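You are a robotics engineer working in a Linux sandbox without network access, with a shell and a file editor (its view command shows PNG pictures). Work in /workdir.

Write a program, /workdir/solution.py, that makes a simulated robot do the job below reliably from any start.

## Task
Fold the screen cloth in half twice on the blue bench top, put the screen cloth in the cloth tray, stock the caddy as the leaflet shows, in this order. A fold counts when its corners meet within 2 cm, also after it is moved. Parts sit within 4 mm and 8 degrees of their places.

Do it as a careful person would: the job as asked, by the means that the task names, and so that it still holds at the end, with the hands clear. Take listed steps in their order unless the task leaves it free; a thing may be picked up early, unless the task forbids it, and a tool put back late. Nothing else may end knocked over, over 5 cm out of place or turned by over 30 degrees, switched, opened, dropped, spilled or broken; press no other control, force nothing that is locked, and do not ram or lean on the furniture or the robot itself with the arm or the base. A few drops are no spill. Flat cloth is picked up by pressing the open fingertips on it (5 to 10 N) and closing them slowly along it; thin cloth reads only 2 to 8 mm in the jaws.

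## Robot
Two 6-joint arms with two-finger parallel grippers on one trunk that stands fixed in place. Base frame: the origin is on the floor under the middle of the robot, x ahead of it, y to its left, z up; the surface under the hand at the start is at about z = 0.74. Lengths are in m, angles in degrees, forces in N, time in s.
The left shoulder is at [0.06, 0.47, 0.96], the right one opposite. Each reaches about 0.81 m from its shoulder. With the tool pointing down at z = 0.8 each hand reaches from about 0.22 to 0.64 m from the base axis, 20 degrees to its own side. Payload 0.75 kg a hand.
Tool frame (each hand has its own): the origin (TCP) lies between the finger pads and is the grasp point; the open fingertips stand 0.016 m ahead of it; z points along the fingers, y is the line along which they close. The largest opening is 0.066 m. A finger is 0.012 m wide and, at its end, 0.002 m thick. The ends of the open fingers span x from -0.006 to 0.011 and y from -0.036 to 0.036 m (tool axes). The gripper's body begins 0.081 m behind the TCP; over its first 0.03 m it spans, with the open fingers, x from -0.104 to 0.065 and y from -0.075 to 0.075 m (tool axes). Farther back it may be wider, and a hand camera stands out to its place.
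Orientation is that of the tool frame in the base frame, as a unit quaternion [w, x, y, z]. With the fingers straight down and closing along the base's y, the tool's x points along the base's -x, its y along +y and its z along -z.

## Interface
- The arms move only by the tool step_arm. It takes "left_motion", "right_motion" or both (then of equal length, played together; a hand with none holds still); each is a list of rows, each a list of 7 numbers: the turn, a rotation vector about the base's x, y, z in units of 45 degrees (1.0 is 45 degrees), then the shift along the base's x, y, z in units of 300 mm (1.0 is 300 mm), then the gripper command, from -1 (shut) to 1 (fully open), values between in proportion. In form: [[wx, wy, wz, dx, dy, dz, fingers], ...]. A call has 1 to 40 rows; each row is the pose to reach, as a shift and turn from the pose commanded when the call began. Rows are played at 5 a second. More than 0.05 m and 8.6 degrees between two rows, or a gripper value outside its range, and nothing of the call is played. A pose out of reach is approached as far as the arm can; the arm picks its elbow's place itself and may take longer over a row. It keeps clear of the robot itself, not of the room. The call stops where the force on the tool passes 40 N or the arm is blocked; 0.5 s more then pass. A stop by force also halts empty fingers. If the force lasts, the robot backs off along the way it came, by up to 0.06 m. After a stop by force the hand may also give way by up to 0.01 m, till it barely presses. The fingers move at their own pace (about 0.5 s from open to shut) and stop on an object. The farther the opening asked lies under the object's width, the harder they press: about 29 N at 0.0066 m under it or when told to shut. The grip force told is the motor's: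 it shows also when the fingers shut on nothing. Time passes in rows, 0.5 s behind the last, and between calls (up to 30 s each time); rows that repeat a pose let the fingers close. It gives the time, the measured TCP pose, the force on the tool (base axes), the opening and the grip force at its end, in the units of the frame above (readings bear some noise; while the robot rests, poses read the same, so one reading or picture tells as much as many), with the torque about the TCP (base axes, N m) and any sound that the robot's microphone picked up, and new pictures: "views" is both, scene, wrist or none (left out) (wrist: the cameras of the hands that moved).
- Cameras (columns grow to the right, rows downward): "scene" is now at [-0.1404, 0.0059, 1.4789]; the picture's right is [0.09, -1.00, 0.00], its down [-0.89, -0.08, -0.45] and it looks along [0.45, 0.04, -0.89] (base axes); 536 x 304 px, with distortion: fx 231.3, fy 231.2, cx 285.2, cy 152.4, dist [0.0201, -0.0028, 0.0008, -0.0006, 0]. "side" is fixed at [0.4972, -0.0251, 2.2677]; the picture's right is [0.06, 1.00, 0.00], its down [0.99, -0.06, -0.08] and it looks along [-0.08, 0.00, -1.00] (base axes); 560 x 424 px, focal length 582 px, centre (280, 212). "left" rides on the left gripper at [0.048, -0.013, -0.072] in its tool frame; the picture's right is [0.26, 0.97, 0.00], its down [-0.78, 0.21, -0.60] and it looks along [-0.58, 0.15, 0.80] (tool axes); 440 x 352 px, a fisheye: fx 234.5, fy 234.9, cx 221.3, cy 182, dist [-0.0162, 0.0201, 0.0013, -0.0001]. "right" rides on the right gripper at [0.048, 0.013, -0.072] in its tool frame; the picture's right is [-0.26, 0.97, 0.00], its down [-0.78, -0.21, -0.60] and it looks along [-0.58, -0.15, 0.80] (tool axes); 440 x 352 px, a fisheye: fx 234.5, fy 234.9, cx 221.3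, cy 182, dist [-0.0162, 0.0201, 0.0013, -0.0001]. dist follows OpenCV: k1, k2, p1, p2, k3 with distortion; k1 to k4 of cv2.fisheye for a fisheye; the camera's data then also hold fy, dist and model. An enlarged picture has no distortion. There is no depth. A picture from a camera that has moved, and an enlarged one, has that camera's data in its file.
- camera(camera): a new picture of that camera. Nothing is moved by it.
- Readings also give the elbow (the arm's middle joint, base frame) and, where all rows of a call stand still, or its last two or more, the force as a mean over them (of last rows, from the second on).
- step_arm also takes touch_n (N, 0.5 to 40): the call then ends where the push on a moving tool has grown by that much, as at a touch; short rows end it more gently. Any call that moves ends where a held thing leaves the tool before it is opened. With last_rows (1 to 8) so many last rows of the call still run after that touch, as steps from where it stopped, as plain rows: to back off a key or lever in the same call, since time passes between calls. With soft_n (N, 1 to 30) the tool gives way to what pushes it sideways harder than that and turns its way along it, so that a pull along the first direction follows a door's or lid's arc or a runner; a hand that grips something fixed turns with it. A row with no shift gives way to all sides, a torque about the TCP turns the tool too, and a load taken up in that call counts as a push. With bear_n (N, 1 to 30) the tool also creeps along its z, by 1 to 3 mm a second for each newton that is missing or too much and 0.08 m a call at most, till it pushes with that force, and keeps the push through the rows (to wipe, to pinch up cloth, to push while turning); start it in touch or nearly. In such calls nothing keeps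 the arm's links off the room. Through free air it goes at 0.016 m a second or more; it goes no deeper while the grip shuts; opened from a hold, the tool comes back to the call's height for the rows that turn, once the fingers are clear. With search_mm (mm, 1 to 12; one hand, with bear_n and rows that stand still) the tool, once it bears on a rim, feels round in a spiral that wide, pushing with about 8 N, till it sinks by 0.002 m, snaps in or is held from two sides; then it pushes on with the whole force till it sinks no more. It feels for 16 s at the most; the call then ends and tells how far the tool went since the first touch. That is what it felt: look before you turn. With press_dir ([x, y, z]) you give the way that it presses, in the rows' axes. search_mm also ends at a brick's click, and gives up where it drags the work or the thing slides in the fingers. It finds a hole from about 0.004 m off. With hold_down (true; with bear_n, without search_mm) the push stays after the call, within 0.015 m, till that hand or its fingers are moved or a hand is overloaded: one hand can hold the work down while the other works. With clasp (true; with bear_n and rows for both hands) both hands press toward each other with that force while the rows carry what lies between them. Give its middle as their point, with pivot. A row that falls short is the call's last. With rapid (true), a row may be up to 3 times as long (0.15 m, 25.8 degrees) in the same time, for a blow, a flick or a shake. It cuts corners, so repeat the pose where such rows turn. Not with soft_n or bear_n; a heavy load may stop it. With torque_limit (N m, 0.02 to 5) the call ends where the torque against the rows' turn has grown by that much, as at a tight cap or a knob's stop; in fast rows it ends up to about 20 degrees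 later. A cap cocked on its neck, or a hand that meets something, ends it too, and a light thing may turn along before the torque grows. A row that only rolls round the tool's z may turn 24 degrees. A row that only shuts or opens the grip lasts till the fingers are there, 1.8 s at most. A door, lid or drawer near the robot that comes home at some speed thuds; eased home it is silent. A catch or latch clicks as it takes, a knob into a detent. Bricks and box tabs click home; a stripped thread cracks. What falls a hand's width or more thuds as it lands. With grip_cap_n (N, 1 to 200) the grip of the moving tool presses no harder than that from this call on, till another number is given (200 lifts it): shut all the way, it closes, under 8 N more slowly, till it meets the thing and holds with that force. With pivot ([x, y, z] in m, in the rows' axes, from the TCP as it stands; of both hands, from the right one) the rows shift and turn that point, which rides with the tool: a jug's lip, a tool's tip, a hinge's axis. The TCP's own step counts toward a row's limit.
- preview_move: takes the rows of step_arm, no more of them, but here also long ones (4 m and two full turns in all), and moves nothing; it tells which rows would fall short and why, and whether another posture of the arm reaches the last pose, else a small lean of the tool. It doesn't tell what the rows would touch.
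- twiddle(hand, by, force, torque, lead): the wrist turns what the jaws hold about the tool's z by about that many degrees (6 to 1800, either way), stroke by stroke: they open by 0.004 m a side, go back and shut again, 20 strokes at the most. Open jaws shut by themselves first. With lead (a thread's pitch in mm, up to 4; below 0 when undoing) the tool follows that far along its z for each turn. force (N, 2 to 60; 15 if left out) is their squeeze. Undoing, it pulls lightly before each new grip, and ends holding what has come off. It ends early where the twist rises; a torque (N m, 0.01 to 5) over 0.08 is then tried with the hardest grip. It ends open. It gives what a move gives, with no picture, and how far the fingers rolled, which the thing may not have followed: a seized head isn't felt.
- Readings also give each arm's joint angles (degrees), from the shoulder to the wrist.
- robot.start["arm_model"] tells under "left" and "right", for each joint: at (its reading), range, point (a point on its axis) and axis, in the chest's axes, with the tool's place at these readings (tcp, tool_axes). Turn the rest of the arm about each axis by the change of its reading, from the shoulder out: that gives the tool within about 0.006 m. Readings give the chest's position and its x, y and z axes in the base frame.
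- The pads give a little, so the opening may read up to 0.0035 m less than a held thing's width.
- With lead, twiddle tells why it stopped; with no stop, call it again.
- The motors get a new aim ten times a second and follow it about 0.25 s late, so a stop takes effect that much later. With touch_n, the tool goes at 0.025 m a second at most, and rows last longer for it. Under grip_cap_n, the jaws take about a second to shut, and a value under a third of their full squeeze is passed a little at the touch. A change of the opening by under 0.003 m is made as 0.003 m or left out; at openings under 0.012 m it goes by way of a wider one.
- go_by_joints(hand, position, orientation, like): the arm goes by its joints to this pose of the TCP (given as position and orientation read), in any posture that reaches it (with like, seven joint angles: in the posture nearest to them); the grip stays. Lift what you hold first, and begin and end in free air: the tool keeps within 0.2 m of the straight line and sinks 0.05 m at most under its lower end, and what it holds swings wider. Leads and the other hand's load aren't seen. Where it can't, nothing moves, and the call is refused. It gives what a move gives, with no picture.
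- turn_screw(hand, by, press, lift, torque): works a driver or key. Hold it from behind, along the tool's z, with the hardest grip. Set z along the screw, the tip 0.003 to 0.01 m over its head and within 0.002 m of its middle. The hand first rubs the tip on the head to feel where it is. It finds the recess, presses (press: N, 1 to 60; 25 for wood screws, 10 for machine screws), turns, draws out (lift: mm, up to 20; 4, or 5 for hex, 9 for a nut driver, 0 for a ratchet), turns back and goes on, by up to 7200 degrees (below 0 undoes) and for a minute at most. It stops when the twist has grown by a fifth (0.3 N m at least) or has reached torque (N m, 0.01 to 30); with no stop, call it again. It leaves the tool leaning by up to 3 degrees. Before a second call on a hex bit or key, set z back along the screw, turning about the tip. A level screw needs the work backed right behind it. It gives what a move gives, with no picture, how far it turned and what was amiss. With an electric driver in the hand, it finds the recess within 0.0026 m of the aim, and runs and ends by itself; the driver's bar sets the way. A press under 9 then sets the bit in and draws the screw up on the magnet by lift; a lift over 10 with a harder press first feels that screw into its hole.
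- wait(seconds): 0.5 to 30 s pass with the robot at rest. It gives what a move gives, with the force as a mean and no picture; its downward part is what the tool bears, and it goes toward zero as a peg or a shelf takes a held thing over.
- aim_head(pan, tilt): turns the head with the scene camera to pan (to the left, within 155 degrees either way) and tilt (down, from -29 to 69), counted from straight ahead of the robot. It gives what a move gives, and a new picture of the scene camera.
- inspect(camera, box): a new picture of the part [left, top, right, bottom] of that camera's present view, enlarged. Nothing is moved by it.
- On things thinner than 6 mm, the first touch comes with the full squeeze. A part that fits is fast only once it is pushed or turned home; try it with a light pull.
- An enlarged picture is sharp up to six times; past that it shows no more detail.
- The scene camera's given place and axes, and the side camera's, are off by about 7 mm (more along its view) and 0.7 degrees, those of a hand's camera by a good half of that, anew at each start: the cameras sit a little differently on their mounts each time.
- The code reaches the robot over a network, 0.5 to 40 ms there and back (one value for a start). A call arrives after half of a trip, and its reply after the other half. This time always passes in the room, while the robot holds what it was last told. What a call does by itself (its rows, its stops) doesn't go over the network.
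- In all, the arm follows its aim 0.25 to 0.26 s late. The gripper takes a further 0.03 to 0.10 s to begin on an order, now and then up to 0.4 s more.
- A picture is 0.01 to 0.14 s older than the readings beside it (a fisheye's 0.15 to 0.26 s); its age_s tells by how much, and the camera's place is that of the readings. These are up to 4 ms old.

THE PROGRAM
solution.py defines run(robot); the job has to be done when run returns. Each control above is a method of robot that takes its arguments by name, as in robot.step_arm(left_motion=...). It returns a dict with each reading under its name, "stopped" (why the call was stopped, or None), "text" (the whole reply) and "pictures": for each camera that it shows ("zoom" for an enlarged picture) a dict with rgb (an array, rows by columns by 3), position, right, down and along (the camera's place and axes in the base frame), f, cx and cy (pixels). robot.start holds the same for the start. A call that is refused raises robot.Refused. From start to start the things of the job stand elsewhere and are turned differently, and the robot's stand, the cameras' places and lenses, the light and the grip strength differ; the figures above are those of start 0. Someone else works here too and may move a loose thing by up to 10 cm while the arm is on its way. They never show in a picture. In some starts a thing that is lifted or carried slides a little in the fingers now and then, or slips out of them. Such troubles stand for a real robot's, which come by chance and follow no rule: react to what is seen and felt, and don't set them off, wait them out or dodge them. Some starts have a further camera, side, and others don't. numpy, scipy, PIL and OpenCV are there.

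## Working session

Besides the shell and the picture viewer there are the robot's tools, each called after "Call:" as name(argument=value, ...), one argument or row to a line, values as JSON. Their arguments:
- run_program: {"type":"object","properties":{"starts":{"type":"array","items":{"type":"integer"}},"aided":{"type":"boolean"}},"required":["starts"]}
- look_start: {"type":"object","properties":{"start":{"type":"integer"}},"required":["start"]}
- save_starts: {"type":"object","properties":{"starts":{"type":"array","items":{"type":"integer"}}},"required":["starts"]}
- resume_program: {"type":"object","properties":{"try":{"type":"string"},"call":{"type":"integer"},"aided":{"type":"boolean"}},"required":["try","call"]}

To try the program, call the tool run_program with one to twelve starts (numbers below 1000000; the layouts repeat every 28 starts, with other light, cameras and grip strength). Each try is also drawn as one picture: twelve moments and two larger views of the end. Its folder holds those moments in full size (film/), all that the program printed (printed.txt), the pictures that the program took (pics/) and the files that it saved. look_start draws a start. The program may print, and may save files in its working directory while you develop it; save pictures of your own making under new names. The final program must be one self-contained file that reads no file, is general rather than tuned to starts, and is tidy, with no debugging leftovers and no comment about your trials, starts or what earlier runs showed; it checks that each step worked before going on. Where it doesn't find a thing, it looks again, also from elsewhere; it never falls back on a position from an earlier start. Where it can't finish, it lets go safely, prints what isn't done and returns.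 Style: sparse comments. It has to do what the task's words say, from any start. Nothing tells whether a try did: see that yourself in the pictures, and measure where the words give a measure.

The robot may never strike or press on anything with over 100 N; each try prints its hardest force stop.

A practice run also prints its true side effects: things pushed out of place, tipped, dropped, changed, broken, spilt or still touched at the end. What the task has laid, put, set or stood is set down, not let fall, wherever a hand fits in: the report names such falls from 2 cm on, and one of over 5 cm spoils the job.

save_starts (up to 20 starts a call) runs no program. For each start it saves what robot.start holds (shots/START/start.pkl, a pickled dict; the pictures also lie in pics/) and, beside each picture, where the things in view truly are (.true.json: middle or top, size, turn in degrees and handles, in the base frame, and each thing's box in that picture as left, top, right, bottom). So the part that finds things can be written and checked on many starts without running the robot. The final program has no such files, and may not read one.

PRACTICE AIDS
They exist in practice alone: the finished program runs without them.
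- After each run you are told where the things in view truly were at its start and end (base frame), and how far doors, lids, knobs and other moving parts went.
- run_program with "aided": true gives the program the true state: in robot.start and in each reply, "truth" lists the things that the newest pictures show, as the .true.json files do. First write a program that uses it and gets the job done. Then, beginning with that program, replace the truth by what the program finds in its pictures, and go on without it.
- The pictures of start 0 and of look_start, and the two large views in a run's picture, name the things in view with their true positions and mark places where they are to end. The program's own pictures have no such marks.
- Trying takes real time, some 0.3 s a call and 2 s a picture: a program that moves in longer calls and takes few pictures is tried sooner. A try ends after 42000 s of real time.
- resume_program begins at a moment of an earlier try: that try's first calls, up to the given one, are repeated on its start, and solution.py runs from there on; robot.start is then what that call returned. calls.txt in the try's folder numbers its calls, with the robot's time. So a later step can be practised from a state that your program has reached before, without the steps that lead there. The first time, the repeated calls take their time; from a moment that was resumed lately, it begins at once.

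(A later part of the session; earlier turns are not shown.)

```bash
cd /workdir; ls . tools exp; cat tools/mk.sh tools/ru.sh; cat src/a_base.py src/b_rig.py src/g_run.py exp/h1.py exp/dbg.py
```

```text
.:
exp
old
pics
runs
shots
solution.py
src
start0
tools
v

exp:
arg.py
com.py
com0.py
com1.py
com2.py
com3.py
com4.py
com5.py
d_cloth.py
d_f.py
d_g.py
d_two.py
dbg.py
e1.py
e10.py
e11.py
e12.py
e13.py
e14.py
e15.py
e16.py
e17.py
e18.py
e19.py
e2.py
e20.py
e21.py
e22.py
e23.py
e24.py
e25.py
e26.py
e27.py
e28.py
e29.py
e3.py
e30.py
e31.py
e32.py
e33.py
e34.py
e35.py
e36.py
e37.py
e38.py
e4.py
e40.py
e41.py
e42.py
e43.py
e44.py
e45.py
e46.py
e47.py
e48.py
e49.py
e5.py
e6.py
e7.py
e8.py
e9.py
h1.py
lib.py
tru.py

tools:
an1.py
an17.py
an2.py
an3.py
an4.py
an42.py
an42b.py
an42c.py
an42d.py
an42e.py
an44.py
an45.py
an45b.py
an45c.py
an46.py
an46b.py
an46c.py
an46d.py
an49.py
an5.py
an52.py
an53.py
an6.py
an7.py
an70.py
an71.py
an72.py
an73.py
an74.py
an75.py
an76.py
an77.py
an78.py
an79.py
an8.py
an80.py
an81.py
an82.py
an83.py
an84.py
an85.py
an86.py
an87.py
arg.sh
cam.py
kin.py
lint.py
mk.sh
mont.py
off.py
ov.py
pl2.py
pl3.py
pl4.py
pl5.py
pl6.py
rr.py
ru.sh
t_tips.py
t_tips2.py
tab.py
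tab2.py
#!/bin/sh
cd /workdir; cat src/[a-g]_*.py exp/dbg.py exp/h1.py "$@" > solution.py; python3 tools/lint.py
#!/bin/sh
for d in /workdir/runs/$1_*; do echo ${d##*start}; grep -E "^($2) " $d/log.txt | sed "s/'//g; s/  */ /g; s/, / /g; s/: /=/g; s/np.float64//g; s/\.\([] ]\)/\1/g" | cut -c1-${3:-170}; done
"""Fold the screen cloth twice, lay it in its tray and stock the cleaning caddy."""
import cv2
import numpy as np
from scipy.ndimage import gaussian_filter1d
from scipy.optimize import least_squares
from scipy.spatial import cKDTree
from scipy.spatial.transform import Rotation

HANDS = ("left", "right")
BENCH = 0.74
CLOTH_Z = BENCH + 0.001
CLOTH_SIDE = 0.30
TIP = 0.016
PAD_X = 0.003
FULL_GAP = 0.066
STIFFNESS = 1300
UP = np.array([0.0, 0.0, 1.0])


class Failed(Exception):
    pass


def norm(v):
    return np.linalg.norm(v, axis=-1)


def unit(v):
    v = np.asarray(v, float)
    return v / (norm(v)[..., None] + 1e-12)


def left_of(v):
    return np.stack([-v[..., 1], v[..., 0]], -1)


def cross2(a, b):
    return a[..., 0] * b[..., 1] - a[..., 1] * b[..., 0]


def bearing(v):
    return np.degrees(np.arctan2(v[..., 1], v[..., 0]))


def toward(degrees):
    return np.stack([np.cos(np.radians(degrees)), np.sin(np.radians(degrees))], -1)


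def wrap(degrees):
    return (degrees + 180) % 360 - 180


def at(xy, z):
    xy = np.asarray(xy, float)[..., :2]
    return np.concatenate([xy, np.broadcast_to(z, xy.shape[:-1])[..., None]], -1)


def turn(v):
    return cv2.Rodrigues(np.asarray(v, float))[0]


def turn_of(R):
    return Rotation.from_matrix(R).as_rotvec()


def axes(pose):
    """A pose is x, y, z, heading of the tool's -x, tilt of the fingers toward it, roll."""
    h, t, r = np.radians(pose[3:6])
    return turn([0, 0, h]) @ turn([0, -t, 0]) @ turn([r, 0, 0]) @ np.diag([-1.0, 1.0, -1.0])


def pose_of(p, R):
    h, t, r = Rotation.from_matrix(R @ np.diag([-1.0, 1.0, -1.0])).as_euler("ZYX", degrees=True)
    return np.array([*p, h, -t, r])


def raised(pose, by):
    return np.asarray(pose, float) + [0, 0, by, 0, 0, 0]


def rigid_fit(a, b):
    """Angle in degrees and shift that lay the plane points a on b."""
    a0, b0 = a - a.mean(0), b - b.mean(0)
    angle = np.degrees(np.arctan2(cross2(a0, b0).sum(), (a0 * b0).sum()))
    return angle, b.mean(0) - spun(a.mean(0), angle)


def spun(xy, degrees):
    xy, way = np.asarray(xy), toward(degrees)
    return xy[..., :1] * way + xy[..., 1:] * left_of(way)


class View:
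    """A picture with its lens; p and R are the camera's calibrated place and axes."""

    def __init__(self, picture, owner):
        self.owner = owner
        self.rgb = np.asarray(picture["rgb"], np.float32)
        self.f = np.array([picture["f"], picture.get("fy", picture["f"])])
        self.centre = np.array([picture["cx"], picture["cy"]])
        self.lens, self.dist = picture.get("model"), picture.get("dist")
        R = Rotation.from_matrix(np.array([picture[k] for k in ("right", "down", "along")]).T).as_matrix()
        self.given = self.p, self.R = np.array(picture["position"], float), R
        self.size = np.array(self.rgb.shape[1::-1])
        self.likeness = {}

    def bend(self, d):
        x, y, z = d[..., 0], d[..., 1], d[..., 2]
        if self.lens == "fisheye":
            r = np.hypot(x, y) + 1e-12
            t = np.arctan2(r, z)
            return d[..., :2] * (t * np.polyval([*self.dist[::-1], 1], t * t) / r)[..., None]
        z = np.maximum(z, 1e-3)
        a, b = x / z, y / z
        if self.dist is None:
            return np.stack([a, b], -1)
        k1, k2, p1, p2, k3 = self.dist
        r2 = np.minimum(a * a + b * b, 4)
        m = 1 + r2 * (k1 + r2 * (k2 + r2 * k3))
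        return np.stack([a * m + 2 * p1 * a * b + p2 * (r2 + 2 * a * a),
                         b * m + 2 * p2 * a * b + p1 * (r2 + 2 * b * b)], -1)

    def pixel(self, points):
        return self.centre + self.f * self.bend((np.asarray(points) - self.p) @ self.R)

    def rays(self, pixels):
        want = (np.asarray(pixels, float) - self.centre) / self.f
        guess = want.copy()
        for _ in range(8):
            if self.lens == "fisheye":
                t = norm(guess)[..., None] + 1e-12
                d = np.concatenate([guess / t * np.sin(t), np.cos(t)], -1)
            else:
                d = at(guess, 1.0)
            guess += want - self.bend(d)
        return unit(d)

    def ground(self, pixels, z):
        return meet_level(self.p, self.R, self.rays(pixels), z)

    def shows(self, pixels, margin=2):
        return ((pixels >= margin) & (pixels < self.size - 1 - margin)).all(-1)


def meet_level(p, R, rays, z):
    d = rays @ R.T
    return p[:2] + d[..., :2] * ((z - p[2]) / np.minimum(d[..., 2], -1e-3))[..., None]


def sample(image, pixels, outside=0.0):
    flat = np.asarray(pixels, np.float32).reshape(-1, 2)
    n = len(flat)
    grid = np.concatenate([flat, np.zeros((1024 - n % 1024, 2), np.float32)]).reshape(-1, 1024, 2)
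    out = cv2.remap(image, grid, None, cv2.INTER_LINEAR, borderValue=(outside,) * 4)
    return out.reshape((-1,) + image.shape[2:])[:n].reshape(pixels.shape[:-1] + image.shape[2:])


def blur(image, sigma):
    return cv2.GaussianBlur(np.asarray(image, np.float32), (0, 0), sigma)


def disc(radius):
    return cv2.getStructuringElement(cv2.MORPH_ELLIPSE, (2 * radius + 1,) * 2)


def grown(mask, radius):
    change = cv2.dilate if radius > 0 else cv2.erode
    return change(mask.astype(np.uint8), disc(abs(radius))) > 0


class Arm:
    JOINTS = [0, 1, 3, 4, 5, 6]
    REACH = 0.592
    SAG = np.radians([0, -3.0, -1.27, -2.0, -0.95, 0])
    STICK = np.radians([[0.18, 0.33, 0.21, 0.16, 0.23, 0.21], [0, 1.82, 0.84, 0, 0, 0]])

    def __init__(self, start, hand):
        model, chest = start["arm_model"][hand], np.array(start["chest position"])
        self.home = np.radians(model["at"])[self.JOINTS]
        self.range = np.radians(model["range"])[self.JOINTS] + [0.025, -0.025]
        self.points = np.array(model["point"])[self.JOINTS] + chest
        self.dirs = unit(np.array(model["axis"])[self.JOINTS])
        self.tcp = np.array(model["tcp"]) + chest
        self.tool = Rotation.from_matrix(np.array(model["tool_axes"]).T).as_matrix()
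        self.shoulder = self.points[1].copy()
        self.hand_length = norm(self.tcp - self.points[4])
        self.aim, self.doubt = None, 0.0
        self.order = float(np.clip(start[hand + "_finger_gap"], 0, FULL_GAP))

    def chain(self, q):
        R, t, points, dirs = np.eye(3), np.zeros(3), [], []
        for point, axis, angle in zip(self.points, self.dirs, q - self.home):
            points.append(R @ point + t)
            dirs.append(R @ axis)
            Q = turn(dirs[-1] * angle)
            R, t = Q @ R, Q @ (t - points[-1]) + points[-1]
        return R @ self.tcp + t, R @ self.tool, np.array(points), np.array(dirs)

    def forward(self, q):
        return self.chain(q)[:2]

    def inverse(self, p, R, q, reach=REACH + 0.012):
        wrist = p - R[:, 2] * self.hand_length - self.points[1]
        p = p - unit(wrist) * max(0.0, norm(wrist) - reach)
        for _ in range(40):
            here, now, points, dirs = self.chain(q)
            miss = np.r_[p - here, turn_of(R @ now.T)]
            if np.abs(miss).max() < 2e-5:
                break
            J = np.c_[np.cross(dirs, here - points), dirs].T
            step = np.linalg.solve(J.T @ J + 1e-6 * np.eye(6), J.T @ miss)
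            q = q + step / max(1.0, np.abs(step).max() / 0.3)
        return q

    def band(self, q):
        """A joint rests while its aim leads it by its sag, give or take its friction; both grow with the lever."""
        tcp, _, points, dirs = self.chain(q)
        lever = (np.cross(UP, np.array([tcp, points[4], points[4], tcp, tcp, tcp]) - points) * dirs).sum(1)
        return self.SAG * lever, self.STICK[0] + self.STICK[1] * np.abs(lever)

    def aimed(self, q):
        return self.inverse(*self.aim, q)

    def guess_aim(self, q, sagged):
        self.aim, self.doubt = self.forward(q + sagged * self.band(q)[0]), 4.0

    def learn_aim(self, q, expected):
        """Corrects the reckoned aim by how far the joints are from where they should have come to rest."""
        limit = np.radians(0.4 + self.doubt)
        gain = self.doubt / (self.doubt + 1)
        self.aim = self.forward(self.aimed(q) + gain * np.clip(q - expected, -limit, limit))
        self.doubt = gain + 0.03

    def stretch(self, pose):
        return norm(pose[:3] - axes(pose)[:, 2] * self.hand_length - self.shoulder)

    def outward(self, xy):
        return bearing(np.asarray(xy)[..., :2] - self.shoulder[:2])

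    def unwound(self, pose):
        """The same pose, its heading counted the way that the wrist can roll to it."""
        pose = np.array(pose, float)
        out = self.outward(pose)
        pose[3] = out + wrap(pose[3] - out)
        return pose


class Calibration:
    """Errors of the scene camera, the joints and the hand cameras, fitted to all that was seen."""
    SPAN = {"scene": slice(0, 6), "left": slice(6, 21), "right": slice(21, 36)}
    HAND_SPREAD = np.r_[[0.005] * 3, np.radians([0.4] * 3 + [1.5, 1, 1, 3, 3, 2]), [0.008] * 3]
    SPREAD = np.r_[[0.009] * 3, np.radians([0.7] * 3), HAND_SPREAD, HAND_SPREAD]

    def __init__(self, arms):
        self.arms, self.x, self.terms = arms, np.zeros(36), []

    def joint_error(self, hand, x=None):
        x = (self.x if x is None else x)[self.SPAN[hand]]
        arm = self.arms[hand]
        return x[6:12], x[12:] + arm.tcp - arm.forward(arm.home + x[6:12])[0]

    def carried(self, hand, q, p, R, x=None):
        """Where something truly is that the readings at joints q put at p, R."""
        offset, shift = self.joint_error(hand, x)
        (a, A), (b, B) = self.arms[hand].forward(q), self.arms[hand].forward(q + offset)
        return B @ A.T @ (p - a) + b + shift, B @ A.T @ R

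    def mounted(self, view, x):
        (p, R), error = view.given, x[self.SPAN[view.owner]]
        return p + R @ error[:3], R @ turn(error[3:6])

    def camera(self, view, x):
        p, R = self.mounted(view, x)
        return (p, R) if view.owner == "scene" else self.carried(view.owner, view.q, p, R, x)

    def place(self, view):
        view.p, view.R = self.camera(view, self.x)
        if view.owner != "scene":
            view.tool = self.carried(view.owner, view.q, *view.read_tool)
        return view

    def add_tips(self, view, tips, pixels):
        p, R = view.read_tool
        points, rays = p + tips @ R.T, view.rays(pixels)

        def miss(x):
            c, C = self.mounted(view, x)
            return np.cross(unit((points - c) @ C), rays)[:, :2].ravel() / 0.004
        self.terms.append(((view.owner,), miss))

    def add_shared(self, view, pixels, scene, scene_pixels, z, spread, across=None):
        """Points on a level that both views show; with across, only that direction is known."""
        rays, scene_rays = view.rays(pixels), scene.rays(scene_pixels)

        def miss(x):
            d = meet_level(*self.camera(view, x), rays, z) - meet_level(*self.camera(scene, x), scene_rays, z)
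            return (d.ravel() if across is None else (d * across).sum(1)) / spread
        self.terms.append(((view.owner, "scene"), miss))

    def solve(self, rounds=4):
        for _ in range(rounds):
            H, g = np.eye(36), self.x / self.SPREAD
            for owners, miss in self.terms:
                r = miss(self.x)
                J = np.zeros((len(r), 36))
                for i in np.concatenate([np.arange(36)[self.SPAN[o]] for o in owners]):
                    x = self.x.copy()
                    x[i] += 1e-3 * self.SPREAD[i]
                    J[:, i] = (miss(x) - r) / 1e-3
                w = 1 / (1 + (r / 1.5) ** 2)
                H, g = H + J.T @ (J * w[:, None]), g + J.T @ (r * w)
            self.x = self.x - np.linalg.solve(H, g) * self.SPREAD
        for hand, arm in self.arms.items():
            arm.shoulder = arm.points[1] + self.joint_error(hand)[1]


class Rig:
    """The robot in calibrated poses, with the sag and friction of its joints made up for."""

    def __init__(self, robot):
        self.robot, self.reading = robot, dict(robot.start)
        self.arms = {hand: Arm(robot.start, hand) for hand in HANDS}
        self.calibration = Calibration(self.arms)
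        self.whole, self.head = View(robot.start["pictures"]["scene"], "scene"), None
        for hand, arm in self.arms.items():
            arm.guess_aim(self.joints(hand), 0.8)

    def take(self, reply):
        self.reading.update(reply)
        return reply

    def read_tool(self, hand):
        w, x, y, z = self.reading[hand + "_orientation"]
        return np.array(self.reading[hand + "_position"]), Rotation.from_quat([x, y, z, w]).as_matrix()

    def joints(self, hand):
        rough = np.radians(self.reading[hand + "_joint angles"])[Arm.JOINTS]
        return self.arms[hand].inverse(*self.read_tool(hand), rough)

    def pose(self, hand):
        true = self.calibration.carried(hand, self.joints(hand), *self.read_tool(hand))
        return self.arms[hand].unwound(pose_of(*true))

    def gap(self, hand):
        return self.reading[hand + "_finger_gap"]

    def aim_head(self, pan, tilt):
        if self.head != (pan, tilt):
            self.head = pan, tilt
            self.whole = View(self.take(self.robot.aim_head(pan=pan, tilt=tilt))["pictures"]["scene"], "scene")

    def scene(self):
        self.whole = View(self.robot.camera(camera="scene")["pictures"]["scene"], "scene")
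        return self.calibration.place(self.whole)

    def zoom(self, points):
        """An enlarged scene picture that holds these points."""
        pixels = self.calibration.place(self.whole).pixel(np.reshape(points, (-1, 3)))
        size = self.whole.size
        half = size / 2 * np.clip(((np.ptp(pixels, axis=0) + 6) / size).max(), 1 / 6, 1)
        middle = np.clip((pixels.min(0) + pixels.max(0)) / 2, half, size - half)
        box = [int(v) for v in np.r_[middle - half, middle + half]]
        return self.calibration.place(View(self.robot.inspect(camera="scene", box=box)["pictures"]["zoom"], "scene"))

    def wrist(self, hand, box=None):
        if box is None:
            view = View(self.robot.camera(camera=hand)["pictures"][hand], hand)
        else:
            view = View(self.robot.inspect(camera=hand, box=[int(v) for v in box])["pictures"]["zoom"], hand)
        view.q, view.read_tool, view.gap = self.joints(hand), self.read_tool(hand), self.gap(hand)
        return self.calibration.place(view)

    def send(self, steps, **options):
        """Plays rows of turn (radians), shift and opening, keeping track of the aims; False if they were cut short."""
        motions = {hand + "_motion": np.c_[rows[:, :3] / (np.pi / 4), rows[:, 3:6] / 0.3,
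                                           np.clip(2 * rows[:, 6] / FULL_GAP - 1, -1, 1)].tolist() for hand, rows in steps.items()}
        reply = self.take(self.robot.step_arm(**motions, **options))
        short = "approached as far as" in reply["text"]
        for hand, arm in self.arms.items():
            if hand in steps:
                last = steps[hand][-1]
                arm.aim, arm.order = (arm.aim[0] + last[3:6], turn(last[:3]) @ arm.aim[1]), last[6]
            if reply["stopped"] or short and hand in steps:
                arm.guess_aim(self.joints(hand), 0 if reply["stopped"] else 1)
        return not (reply["stopped"] or short)

    def move(self, paths, gaps=None, pace=0.03, rest=1, **options):
        """Leads each hand through its poses, all in step; False if the way was cut short."""
        paths = {h: np.array([self.pose(h)] + [self.arms[h].unwound(p) for p in np.reshape(path, (-1, 6))])
                 for h, path in paths.items()}
        spans = np.max([[norm(np.diff(p[:, :3], axis=0)), norm(np.diff(p[:, 3:], axis=0)) * 0.005] for p in paths.values()], axis=0)
        counts = (np.maximum(spans[0] / pace, spans[1] / 0.0275)).astype(int) + 1
        marks = np.concatenate([k + np.linspace(0, 1, n + 1)[1:] for k, n in enumerate(counts)])
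        ease = [0.45, 0.13] if spans[:, -1].max() / counts[-1] > 0.009 else []
        marks = np.r_[marks[:-1], marks[-1] - np.array(ease + [0] * (rest + 1)) / counts[-1]]
        for hand, gap in (gaps or {}).items():
            self.arms[hand].order = gap
        for part in np.array_split(marks, (len(marks) + 39) // 40):
            steps, expected = {}, {}
            for hand, path in paths.items():
                poses = np.array([np.interp(part, np.arange(len(path)), column) for column in path.T]).T
                steps[hand], expected[hand] = self.rows(hand, poses)
            if not self.send(steps, **options):
                return False
        for hand, q in expected.items():
            self.arms[hand].learn_aim(self.joints(hand), q)
        return True

    def rows(self, hand, poses):
        """Rows that bring the hand to these poses, and the joint angles that they should end in."""
        arm, q, rows = self.arms[hand], self.joints(hand), []
        offset, shift = self.calibration.joint_error(hand)
        sag, friction = arm.band(q)
        lead, expected, step = arm.aimed(q) - q - sag, q, np.zeros(6)
        for pose in poses:
            q_next = np.clip(arm.inverse(pose[:3] - shift, axes(pose), q + offset, Arm.REACH + 0.003) - offset, *arm.range.T)
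            sag, friction = arm.band(q_next)
            lead, q = np.clip(lead + 30 * (q_next - q), -friction, friction), q_next
            expected = np.clip(expected, q + lead - friction, q + lead + friction)
            p, R = arm.forward(q + sag + lead)
            change = np.r_[turn_of(R @ arm.aim[1].T @ turn(step[:3]).T), p - arm.aim[0] - step[3:]]
            change /= max(1.0, norm(change[:3]) / np.radians(8.4), norm(change[3:]) / 0.049)
            step = np.r_[turn_of(turn(change[:3]) @ turn(step[:3])), step[3:] + change[3:]]
            rows.append([*step, arm.order])
        return np.array(rows), expected

    def push(self, steps, **options):
        """Plain rows of turn (degrees), shift and opening, which keep whatever the hand bears on."""
        return self.send({hand: np.reshape(rows, (-1, 7)) * np.r_[[np.pi / 180] * 3, [1] * 4] for hand, rows in steps.items()}, **options)

    def press(self, goals, force):
        """Lowers hands that are on their way down till they bear on what lies under them; True if all do."""
        free = {hand: np.clip(self.reading[hand + "_force"][2], 2, 7) for hand in goals}
        for _ in range(12):
            steps = {}
            for hand, goal in goals.items():
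                pose, load = self.pose(hand), self.reading[hand + "_force"][2] - free[hand]
                if load < force - 1.5:
                    fall = max(0, pose[2] - goal[2]) * (load < 2) + (force - load) / STIFFNESS * 0.8
                    level = np.degrees(turn_of(axes(goal) @ axes(pose).T)) * [0.5, 0.5, 0]
                    steps[hand] = [*np.clip(level, -0.5, 0.5), 0, 0, -min(fall, 0.006), self.arms[hand].order]
            if not steps or not self.push(steps):
                return not steps
        return False

    def grip(self, gaps, rows=1, rest=0, **options):
        steps = {hand: np.r_[np.linspace(self.arms[hand].order, gap, rows + 1)[1:], [gap] * rest] for hand, gap in gaps.items()}
        return self.send({hand: np.c_[np.zeros((len(step), 6)), step] for hand, step in steps.items()}, **options)




def let_go(rig):
    """Lowers what the hands still hold till it rests, opens them and takes them away."""
    for hand in HANDS:
        if rig.arms[hand].order < 0.005 < 5 * rig.gap(hand):
            pose = rig.pose(hand)
            rig.move({hand: raised(pose, min(0, BENCH + 0.03 - pose[2]))}, pace=0.005, touch_n=8)
    rig.grip({hand: max(0.03, min(FULL_GAP, rig.gap(hand) + 0.01)) for hand in HANDS}, rows=3, rest=1, grip_cap_n=200)
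    for hand in HANDS:
        pose = rig.pose(hand)
        rig.move({hand: [raised(pose, max(0, BENCH + 0.21 - pose[2])), PARK[hand]]})


def do_cloth(rig, bench, undone):
    line, span, frame = take_cloth(rig, bench)
    lay_strip(rig, line, span, frame)
    corner = fold_strip(rig, frame)
    note("cloth", frame, "f2")
    flatten(rig, frame, 0.0, corner - [0.007, 0.004], 0.018)
    corner, overhang, _ = even_up(rig, frame, 0.0, corner)
    note("save", "packet", bench, frame, corner, overhang)
    undone.pop(0)
    frame = lay_in_tray(rig, bench, frame, corner)
    note("save", "tray", bench, frame)
    even_up(rig, frame, TRAY_FLOOR, np.array([0.074, 0.068]), 0.6 * overhang)
    park(rig, "left")
    undone.pop(0)


def run(robot):
    rig = Rig(robot)
    bench = Bench(rig)
    undone = ["folding the cloth", "putting it in the tray"] + ["stocking the " + part.name for part in PARTS]
    try:
        park(rig, *HANDS)
        for hand, side in (("right", -1), ("left", 1)):
            calibrate(rig, hand, side)
        bench.see_tray()
        bench.survey()
        park(rig, "right")
        do_cloth(rig, bench, undone)
        bench.survey()
        for part in PARTS:
            Errand(bench, part).persist(Errand.insert)
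            undone.pop(0)
        park(rig, "right")
    except (Failed, robot.Refused) as trouble:
        note("FAILED", trouble)
        print(f"Stopped: {trouble}. Not done: {', '.join(undone)}.")
        let_go(rig)
RIG=[None]; KEEP={}; NK=[0]
def keep(tag,v,**k):
    cv2.imwrite('s_%s.png'%tag,v.rgb[...,::-1].astype(np.uint8)); d=dict(v.__dict__); d['rgb']=v.rgb.astype(np.uint8); d['likeness']={}
    pickle.dump(dict(view=d,truth=dict(RIG[0].robot.T),**k),open('k_%s.pkl'%tag,'wb'))
_w=Rig.wrist; _z=Rig.zoom
def _wr(self,h,box=None):
    v=_w(self,h,box); keep('%03d%s'%(self.robot.n,h[0]),v); return v
def _zo(self,p):
    v=_z(self,p); keep('%03dz'%self.robot.n,v); return v
Rig.wrist=_wr; Rig.zoom=_zo
mm=lambda a:' '.join('(%s)'%' '.join('%.0f'%(1000*v) for v in r) for r in a)
SC=[None]
def world(rig):
    """truth -> calibrated frame, by the spread cloth"""
    v,T=SC[0]; C=corners_in(rig,v); C=np.array([C[norm(C-t).argmin()] for t in T]); ang,sh=rigid_fit(T,C)
    return lambda xy: spun(np.array(xy)[...,:2],ang)+sh
_sc=see_cloth
def see_cloth(rig):
    v=_sc(rig)
    if rig.robot.T['screen cloth']['lies_open']>0.95 or SC[0] is None: SC[0]=v,tc(rig)[:,:2]
    return v
def fmt(a): return ' '.join('%.1f'%x if isinstance(x,float) else str(np.round(x,1)) if isinstance(x,np.ndarray) else str(x) for x in a)
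def true_off(rig,p):
    t=rig.robot.T[p.name]; C=rig.robot.T['cleaning caddy']; return 'true %s z%.0f t%d'%(((t['centre'][:2]-spun(p.hole,C['yaw'])-C['centre'][:2])*1000).round(1),(t['foot_top_z'][0]-CADDY_TOP)*1000,t['tilt'])
def note(tag,*a):
    rig=RIG[0]; T=rig.robot.T; n='#%d'%rig.robot.n
    if tag=='tray': t=a[0].tray; log('N tray',n,t and ((t.origin-world(rig)(T['cloth tray inside']['top']))*1000).round(),a[0].edge)
    elif tag=='parts':
        to=world(rig); log('N parts',n,'caddy %.2f'%a[1],((a[0].caddy[:2]-to(T['cleaning caddy']['centre']))*1000).round(),' '.join('%.2f/%.0f'%(e,1000*norm(xy[:2]-to(T[p.name]['centre']))) for p,(xy,e) in a[2].items()))
    elif tag=='cloth':
        f=a[0]; rig.zoom(around(f.xy(0.0),0.2)); t=T['screen cloth']; Q=tc(rig)[[3,0,1,2]]; L=np.c_[f.local(world(rig)(Q)),Q[:,2]-0.741]
        ex=[(np.array([np.nan if y is None else y for y in x])*1000) if isinstance(x,(list,np.ndarray)) else x for x in a[2:]]
        if a[1] in('f1','take','far'): txt=mm([L[1]-L[0],L[2]-L[3]])+' c3,c2 '+mm(L[[0,3],:2])
        else: txt=mm(L[1:]-L[0])+' max %.0f top %.0f c3 '%(1000*norm(Q[:,None]-Q).max(),t['top_z']*1000-740)+mm(L[:1])
        log('C',a[1],n,txt,fmt(ex))
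    elif tag=='hang':
        f=a[0]; rig.zoom(around(f.xy(0.0),0.2)); Q=tc(rig)[[3,0,1,2]]; log('N hang',n,mm(np.c_[f.local(world(rig)(Q)),Q[:,2]-0.741]))
    elif tag=='save': save(*a)
    elif tag=='look': rig.wrist(a[0])
    elif tag=='FAILED': log('FAILED',n,*a)
    elif a and isinstance(a[0],Part): log('P',tag,n,fmt([('%.2f'%x if isinstance(x,float) else x) for x in a[1:]]),true_off(rig,a[0]) if tag in('over','left','trouble','slid','held') else '')
    else: log('N',tag,n,fmt(a))
_run=run
_ri=Rig.__init__
def _init(self,robot): _ri(self,robot); RIG[0]=self
Rig.__init__=_init
def run(robot):
    _run(Spy(robot)); rig=RIG[0]; rig.aim_head(0,50); rig.zoom(area((0.2,-0.6),(0.7,0.6))); T=rig.robot.T; Q=tc(rig); tr=T['cloth tray inside']['top']
    log('R cloth max %.0f xy %.0f off %s'%(1000*norm(Q[:,None]-Q).max(),1000*norm((Q[:,None]-Q)[...,:2]).max(),mm([np.array(T['screen cloth']['centre'])-tr])),'| parts',*['ok' if norm(T[p.name]['centre'][:2]-spun(p.hole,T['cleaning caddy']['yaw'])-T['cleaning caddy']['centre'][:2])<0.004 and T[p.name]['tilt']<8 and abs(T[p.name]['foot_top_z'][0]-0.745)<0.003 else true_off(rig,p) for p in PARTS])
def plain(o):
    if isinstance(o,Part): return ('Part',o.name)
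    if isinstance(o,(View,Frame,Arm)): return (type(o).__name__,{k:({} if k=='likeness' else v) for k,v in o.__dict__.items()})
    return ('raw',o)
def unplain(o):
    if o[0]=='Part': return [p for p in PARTS if p.name==o[1]][0]
    if o[0]=='raw': return o[1]
    x=globals()[o[0]].__new__(globals()[o[0]]); x.__dict__.update(o[1]); return x
def save(tag,b,*more):
    rig=RIG[0]; rig.grip({'left':rig.arms['left'].order}); log('SAVE',tag,rig.robot.n)
    pickle.dump(dict(x=rig.calibration.x,arms={h:plain(a) for h,a in rig.arms.items()},whole=plain(rig.whole),head=rig.head,reading={k:v for k,v in rig.reading.items() if k!='pictures'},T=rig.robot.T,sc=(plain(SC[0][0]),SC[0][1]),
      parts={p.name:f for p,f in b.parts.items()},seated=[p.name for p in b.seated],caddy=b.caddy,tray=plain(b.tray),edge=b.edge,more=[plain(m) for m in more]),open('state_%s.pkl'%tag,'wb'))
def restore(robot,tag):
    import glob
    d=pickle.load(open(sorted(glob.glob('/workdir/runs/%s_start%d/state_%s.pkl'%(globals().get('FROM','*'),START,tag)))[0],'rb')); rig=RIG[0]=Rig.__new__(Rig); rig.robot=Spy(robot); rig.robot.T=d['T']
    rig.arms={h:unplain(a) for h,a in d['arms'].items()}; rig.calibration=Calibration(rig.arms); rig.calibration.x=d['x']; rig.calibration.solve(0); rig.whole=unplain(d['whole']); rig.head=d['head']; rig.reading=d['reading']; SC[0]=unplain(d['sc'][0]),d['sc'][1]
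    b=Bench(rig); P={p.name:p for p in PARTS}; b.parts={P[n]:f for n,f in d['parts'].items()}; b.seated=[P[n] for n in d['seated']]; b.caddy=d['caddy']; b.tray=unplain(d['tray']); b.edge=d['edge']
    return rig,b,*[unplain(m) for m in d['more']]
import os,time,pickle
np.set_printoptions(precision=4,suppress=True,linewidth=200)
_LOG=open('log.txt','w',buffering=1)
def log(*a): print(*a,file=_LOG)
START=int(os.getcwd().split('start')[-1].split('_')[0]); K=START//28
class Spy:
    def __init__(s,rb): s.rb=rb; s.start=rb.start; s.Refused=rb.Refused; s.T={t['name']:t for t in rb.start.get('truth',[])}; s.T0=dict(s.T); s.n=0
    def __getattr__(s,n):
        def f(**k):
            r=getattr(s.rb,n)(**k); s.n+=1
            for t in r.get('truth',[]) or []:
                o=s.T.get(t['name']); key='centre' if 'centre' in t else 'top'
                if o and key in t and t['name']!='screen cloth' and abs(o[key][2]-t[key][2])<0.002 and abs(t[key][2]-s.T0.get(t['name'],o)[key][2])<0.002 and np.hypot(*(np.array(o[key])-t[key])[:2])>0.008: log('MOVED call',s.n,t['name'],o[key],t[key])
                if o and t['name']=='screen cloth' and min(o['lies_open'],t['lies_open'])>0.95 and np.hypot(*(np.array(o[key])-t[key])[:2])>0.008: log('MOVED call',s.n,t['name'],o[key],t[key])
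                s.T[t['name']]=t
            if r.get('stopped'): log('STOP call',s.n,r['stopped'])
            elif n=='step_arm' and any(w in r['text'] for w in('short','reach','could not','limit')): log('SHORT call',s.n,[l[max(0,max(l.find(w) for w in('short','reach','limit'))-100):][:200] for l in r['text'].split('\n') if any(w in l for w in('short','reach','could not','limit'))][0][-200:])
            return r
        return f
def st(rig,tag,*hs):
    for h in hs or HANDS: log(tag,'#',rig.robot.n,h,rig.pose(h).round(3),'gap',rig.gap(h),'F',rig.reading[h+'_force'],rig.reading[h+'_grip_force'])
def tc(rig): return np.array(rig.robot.T['screen cloth']['own_corners'])
```

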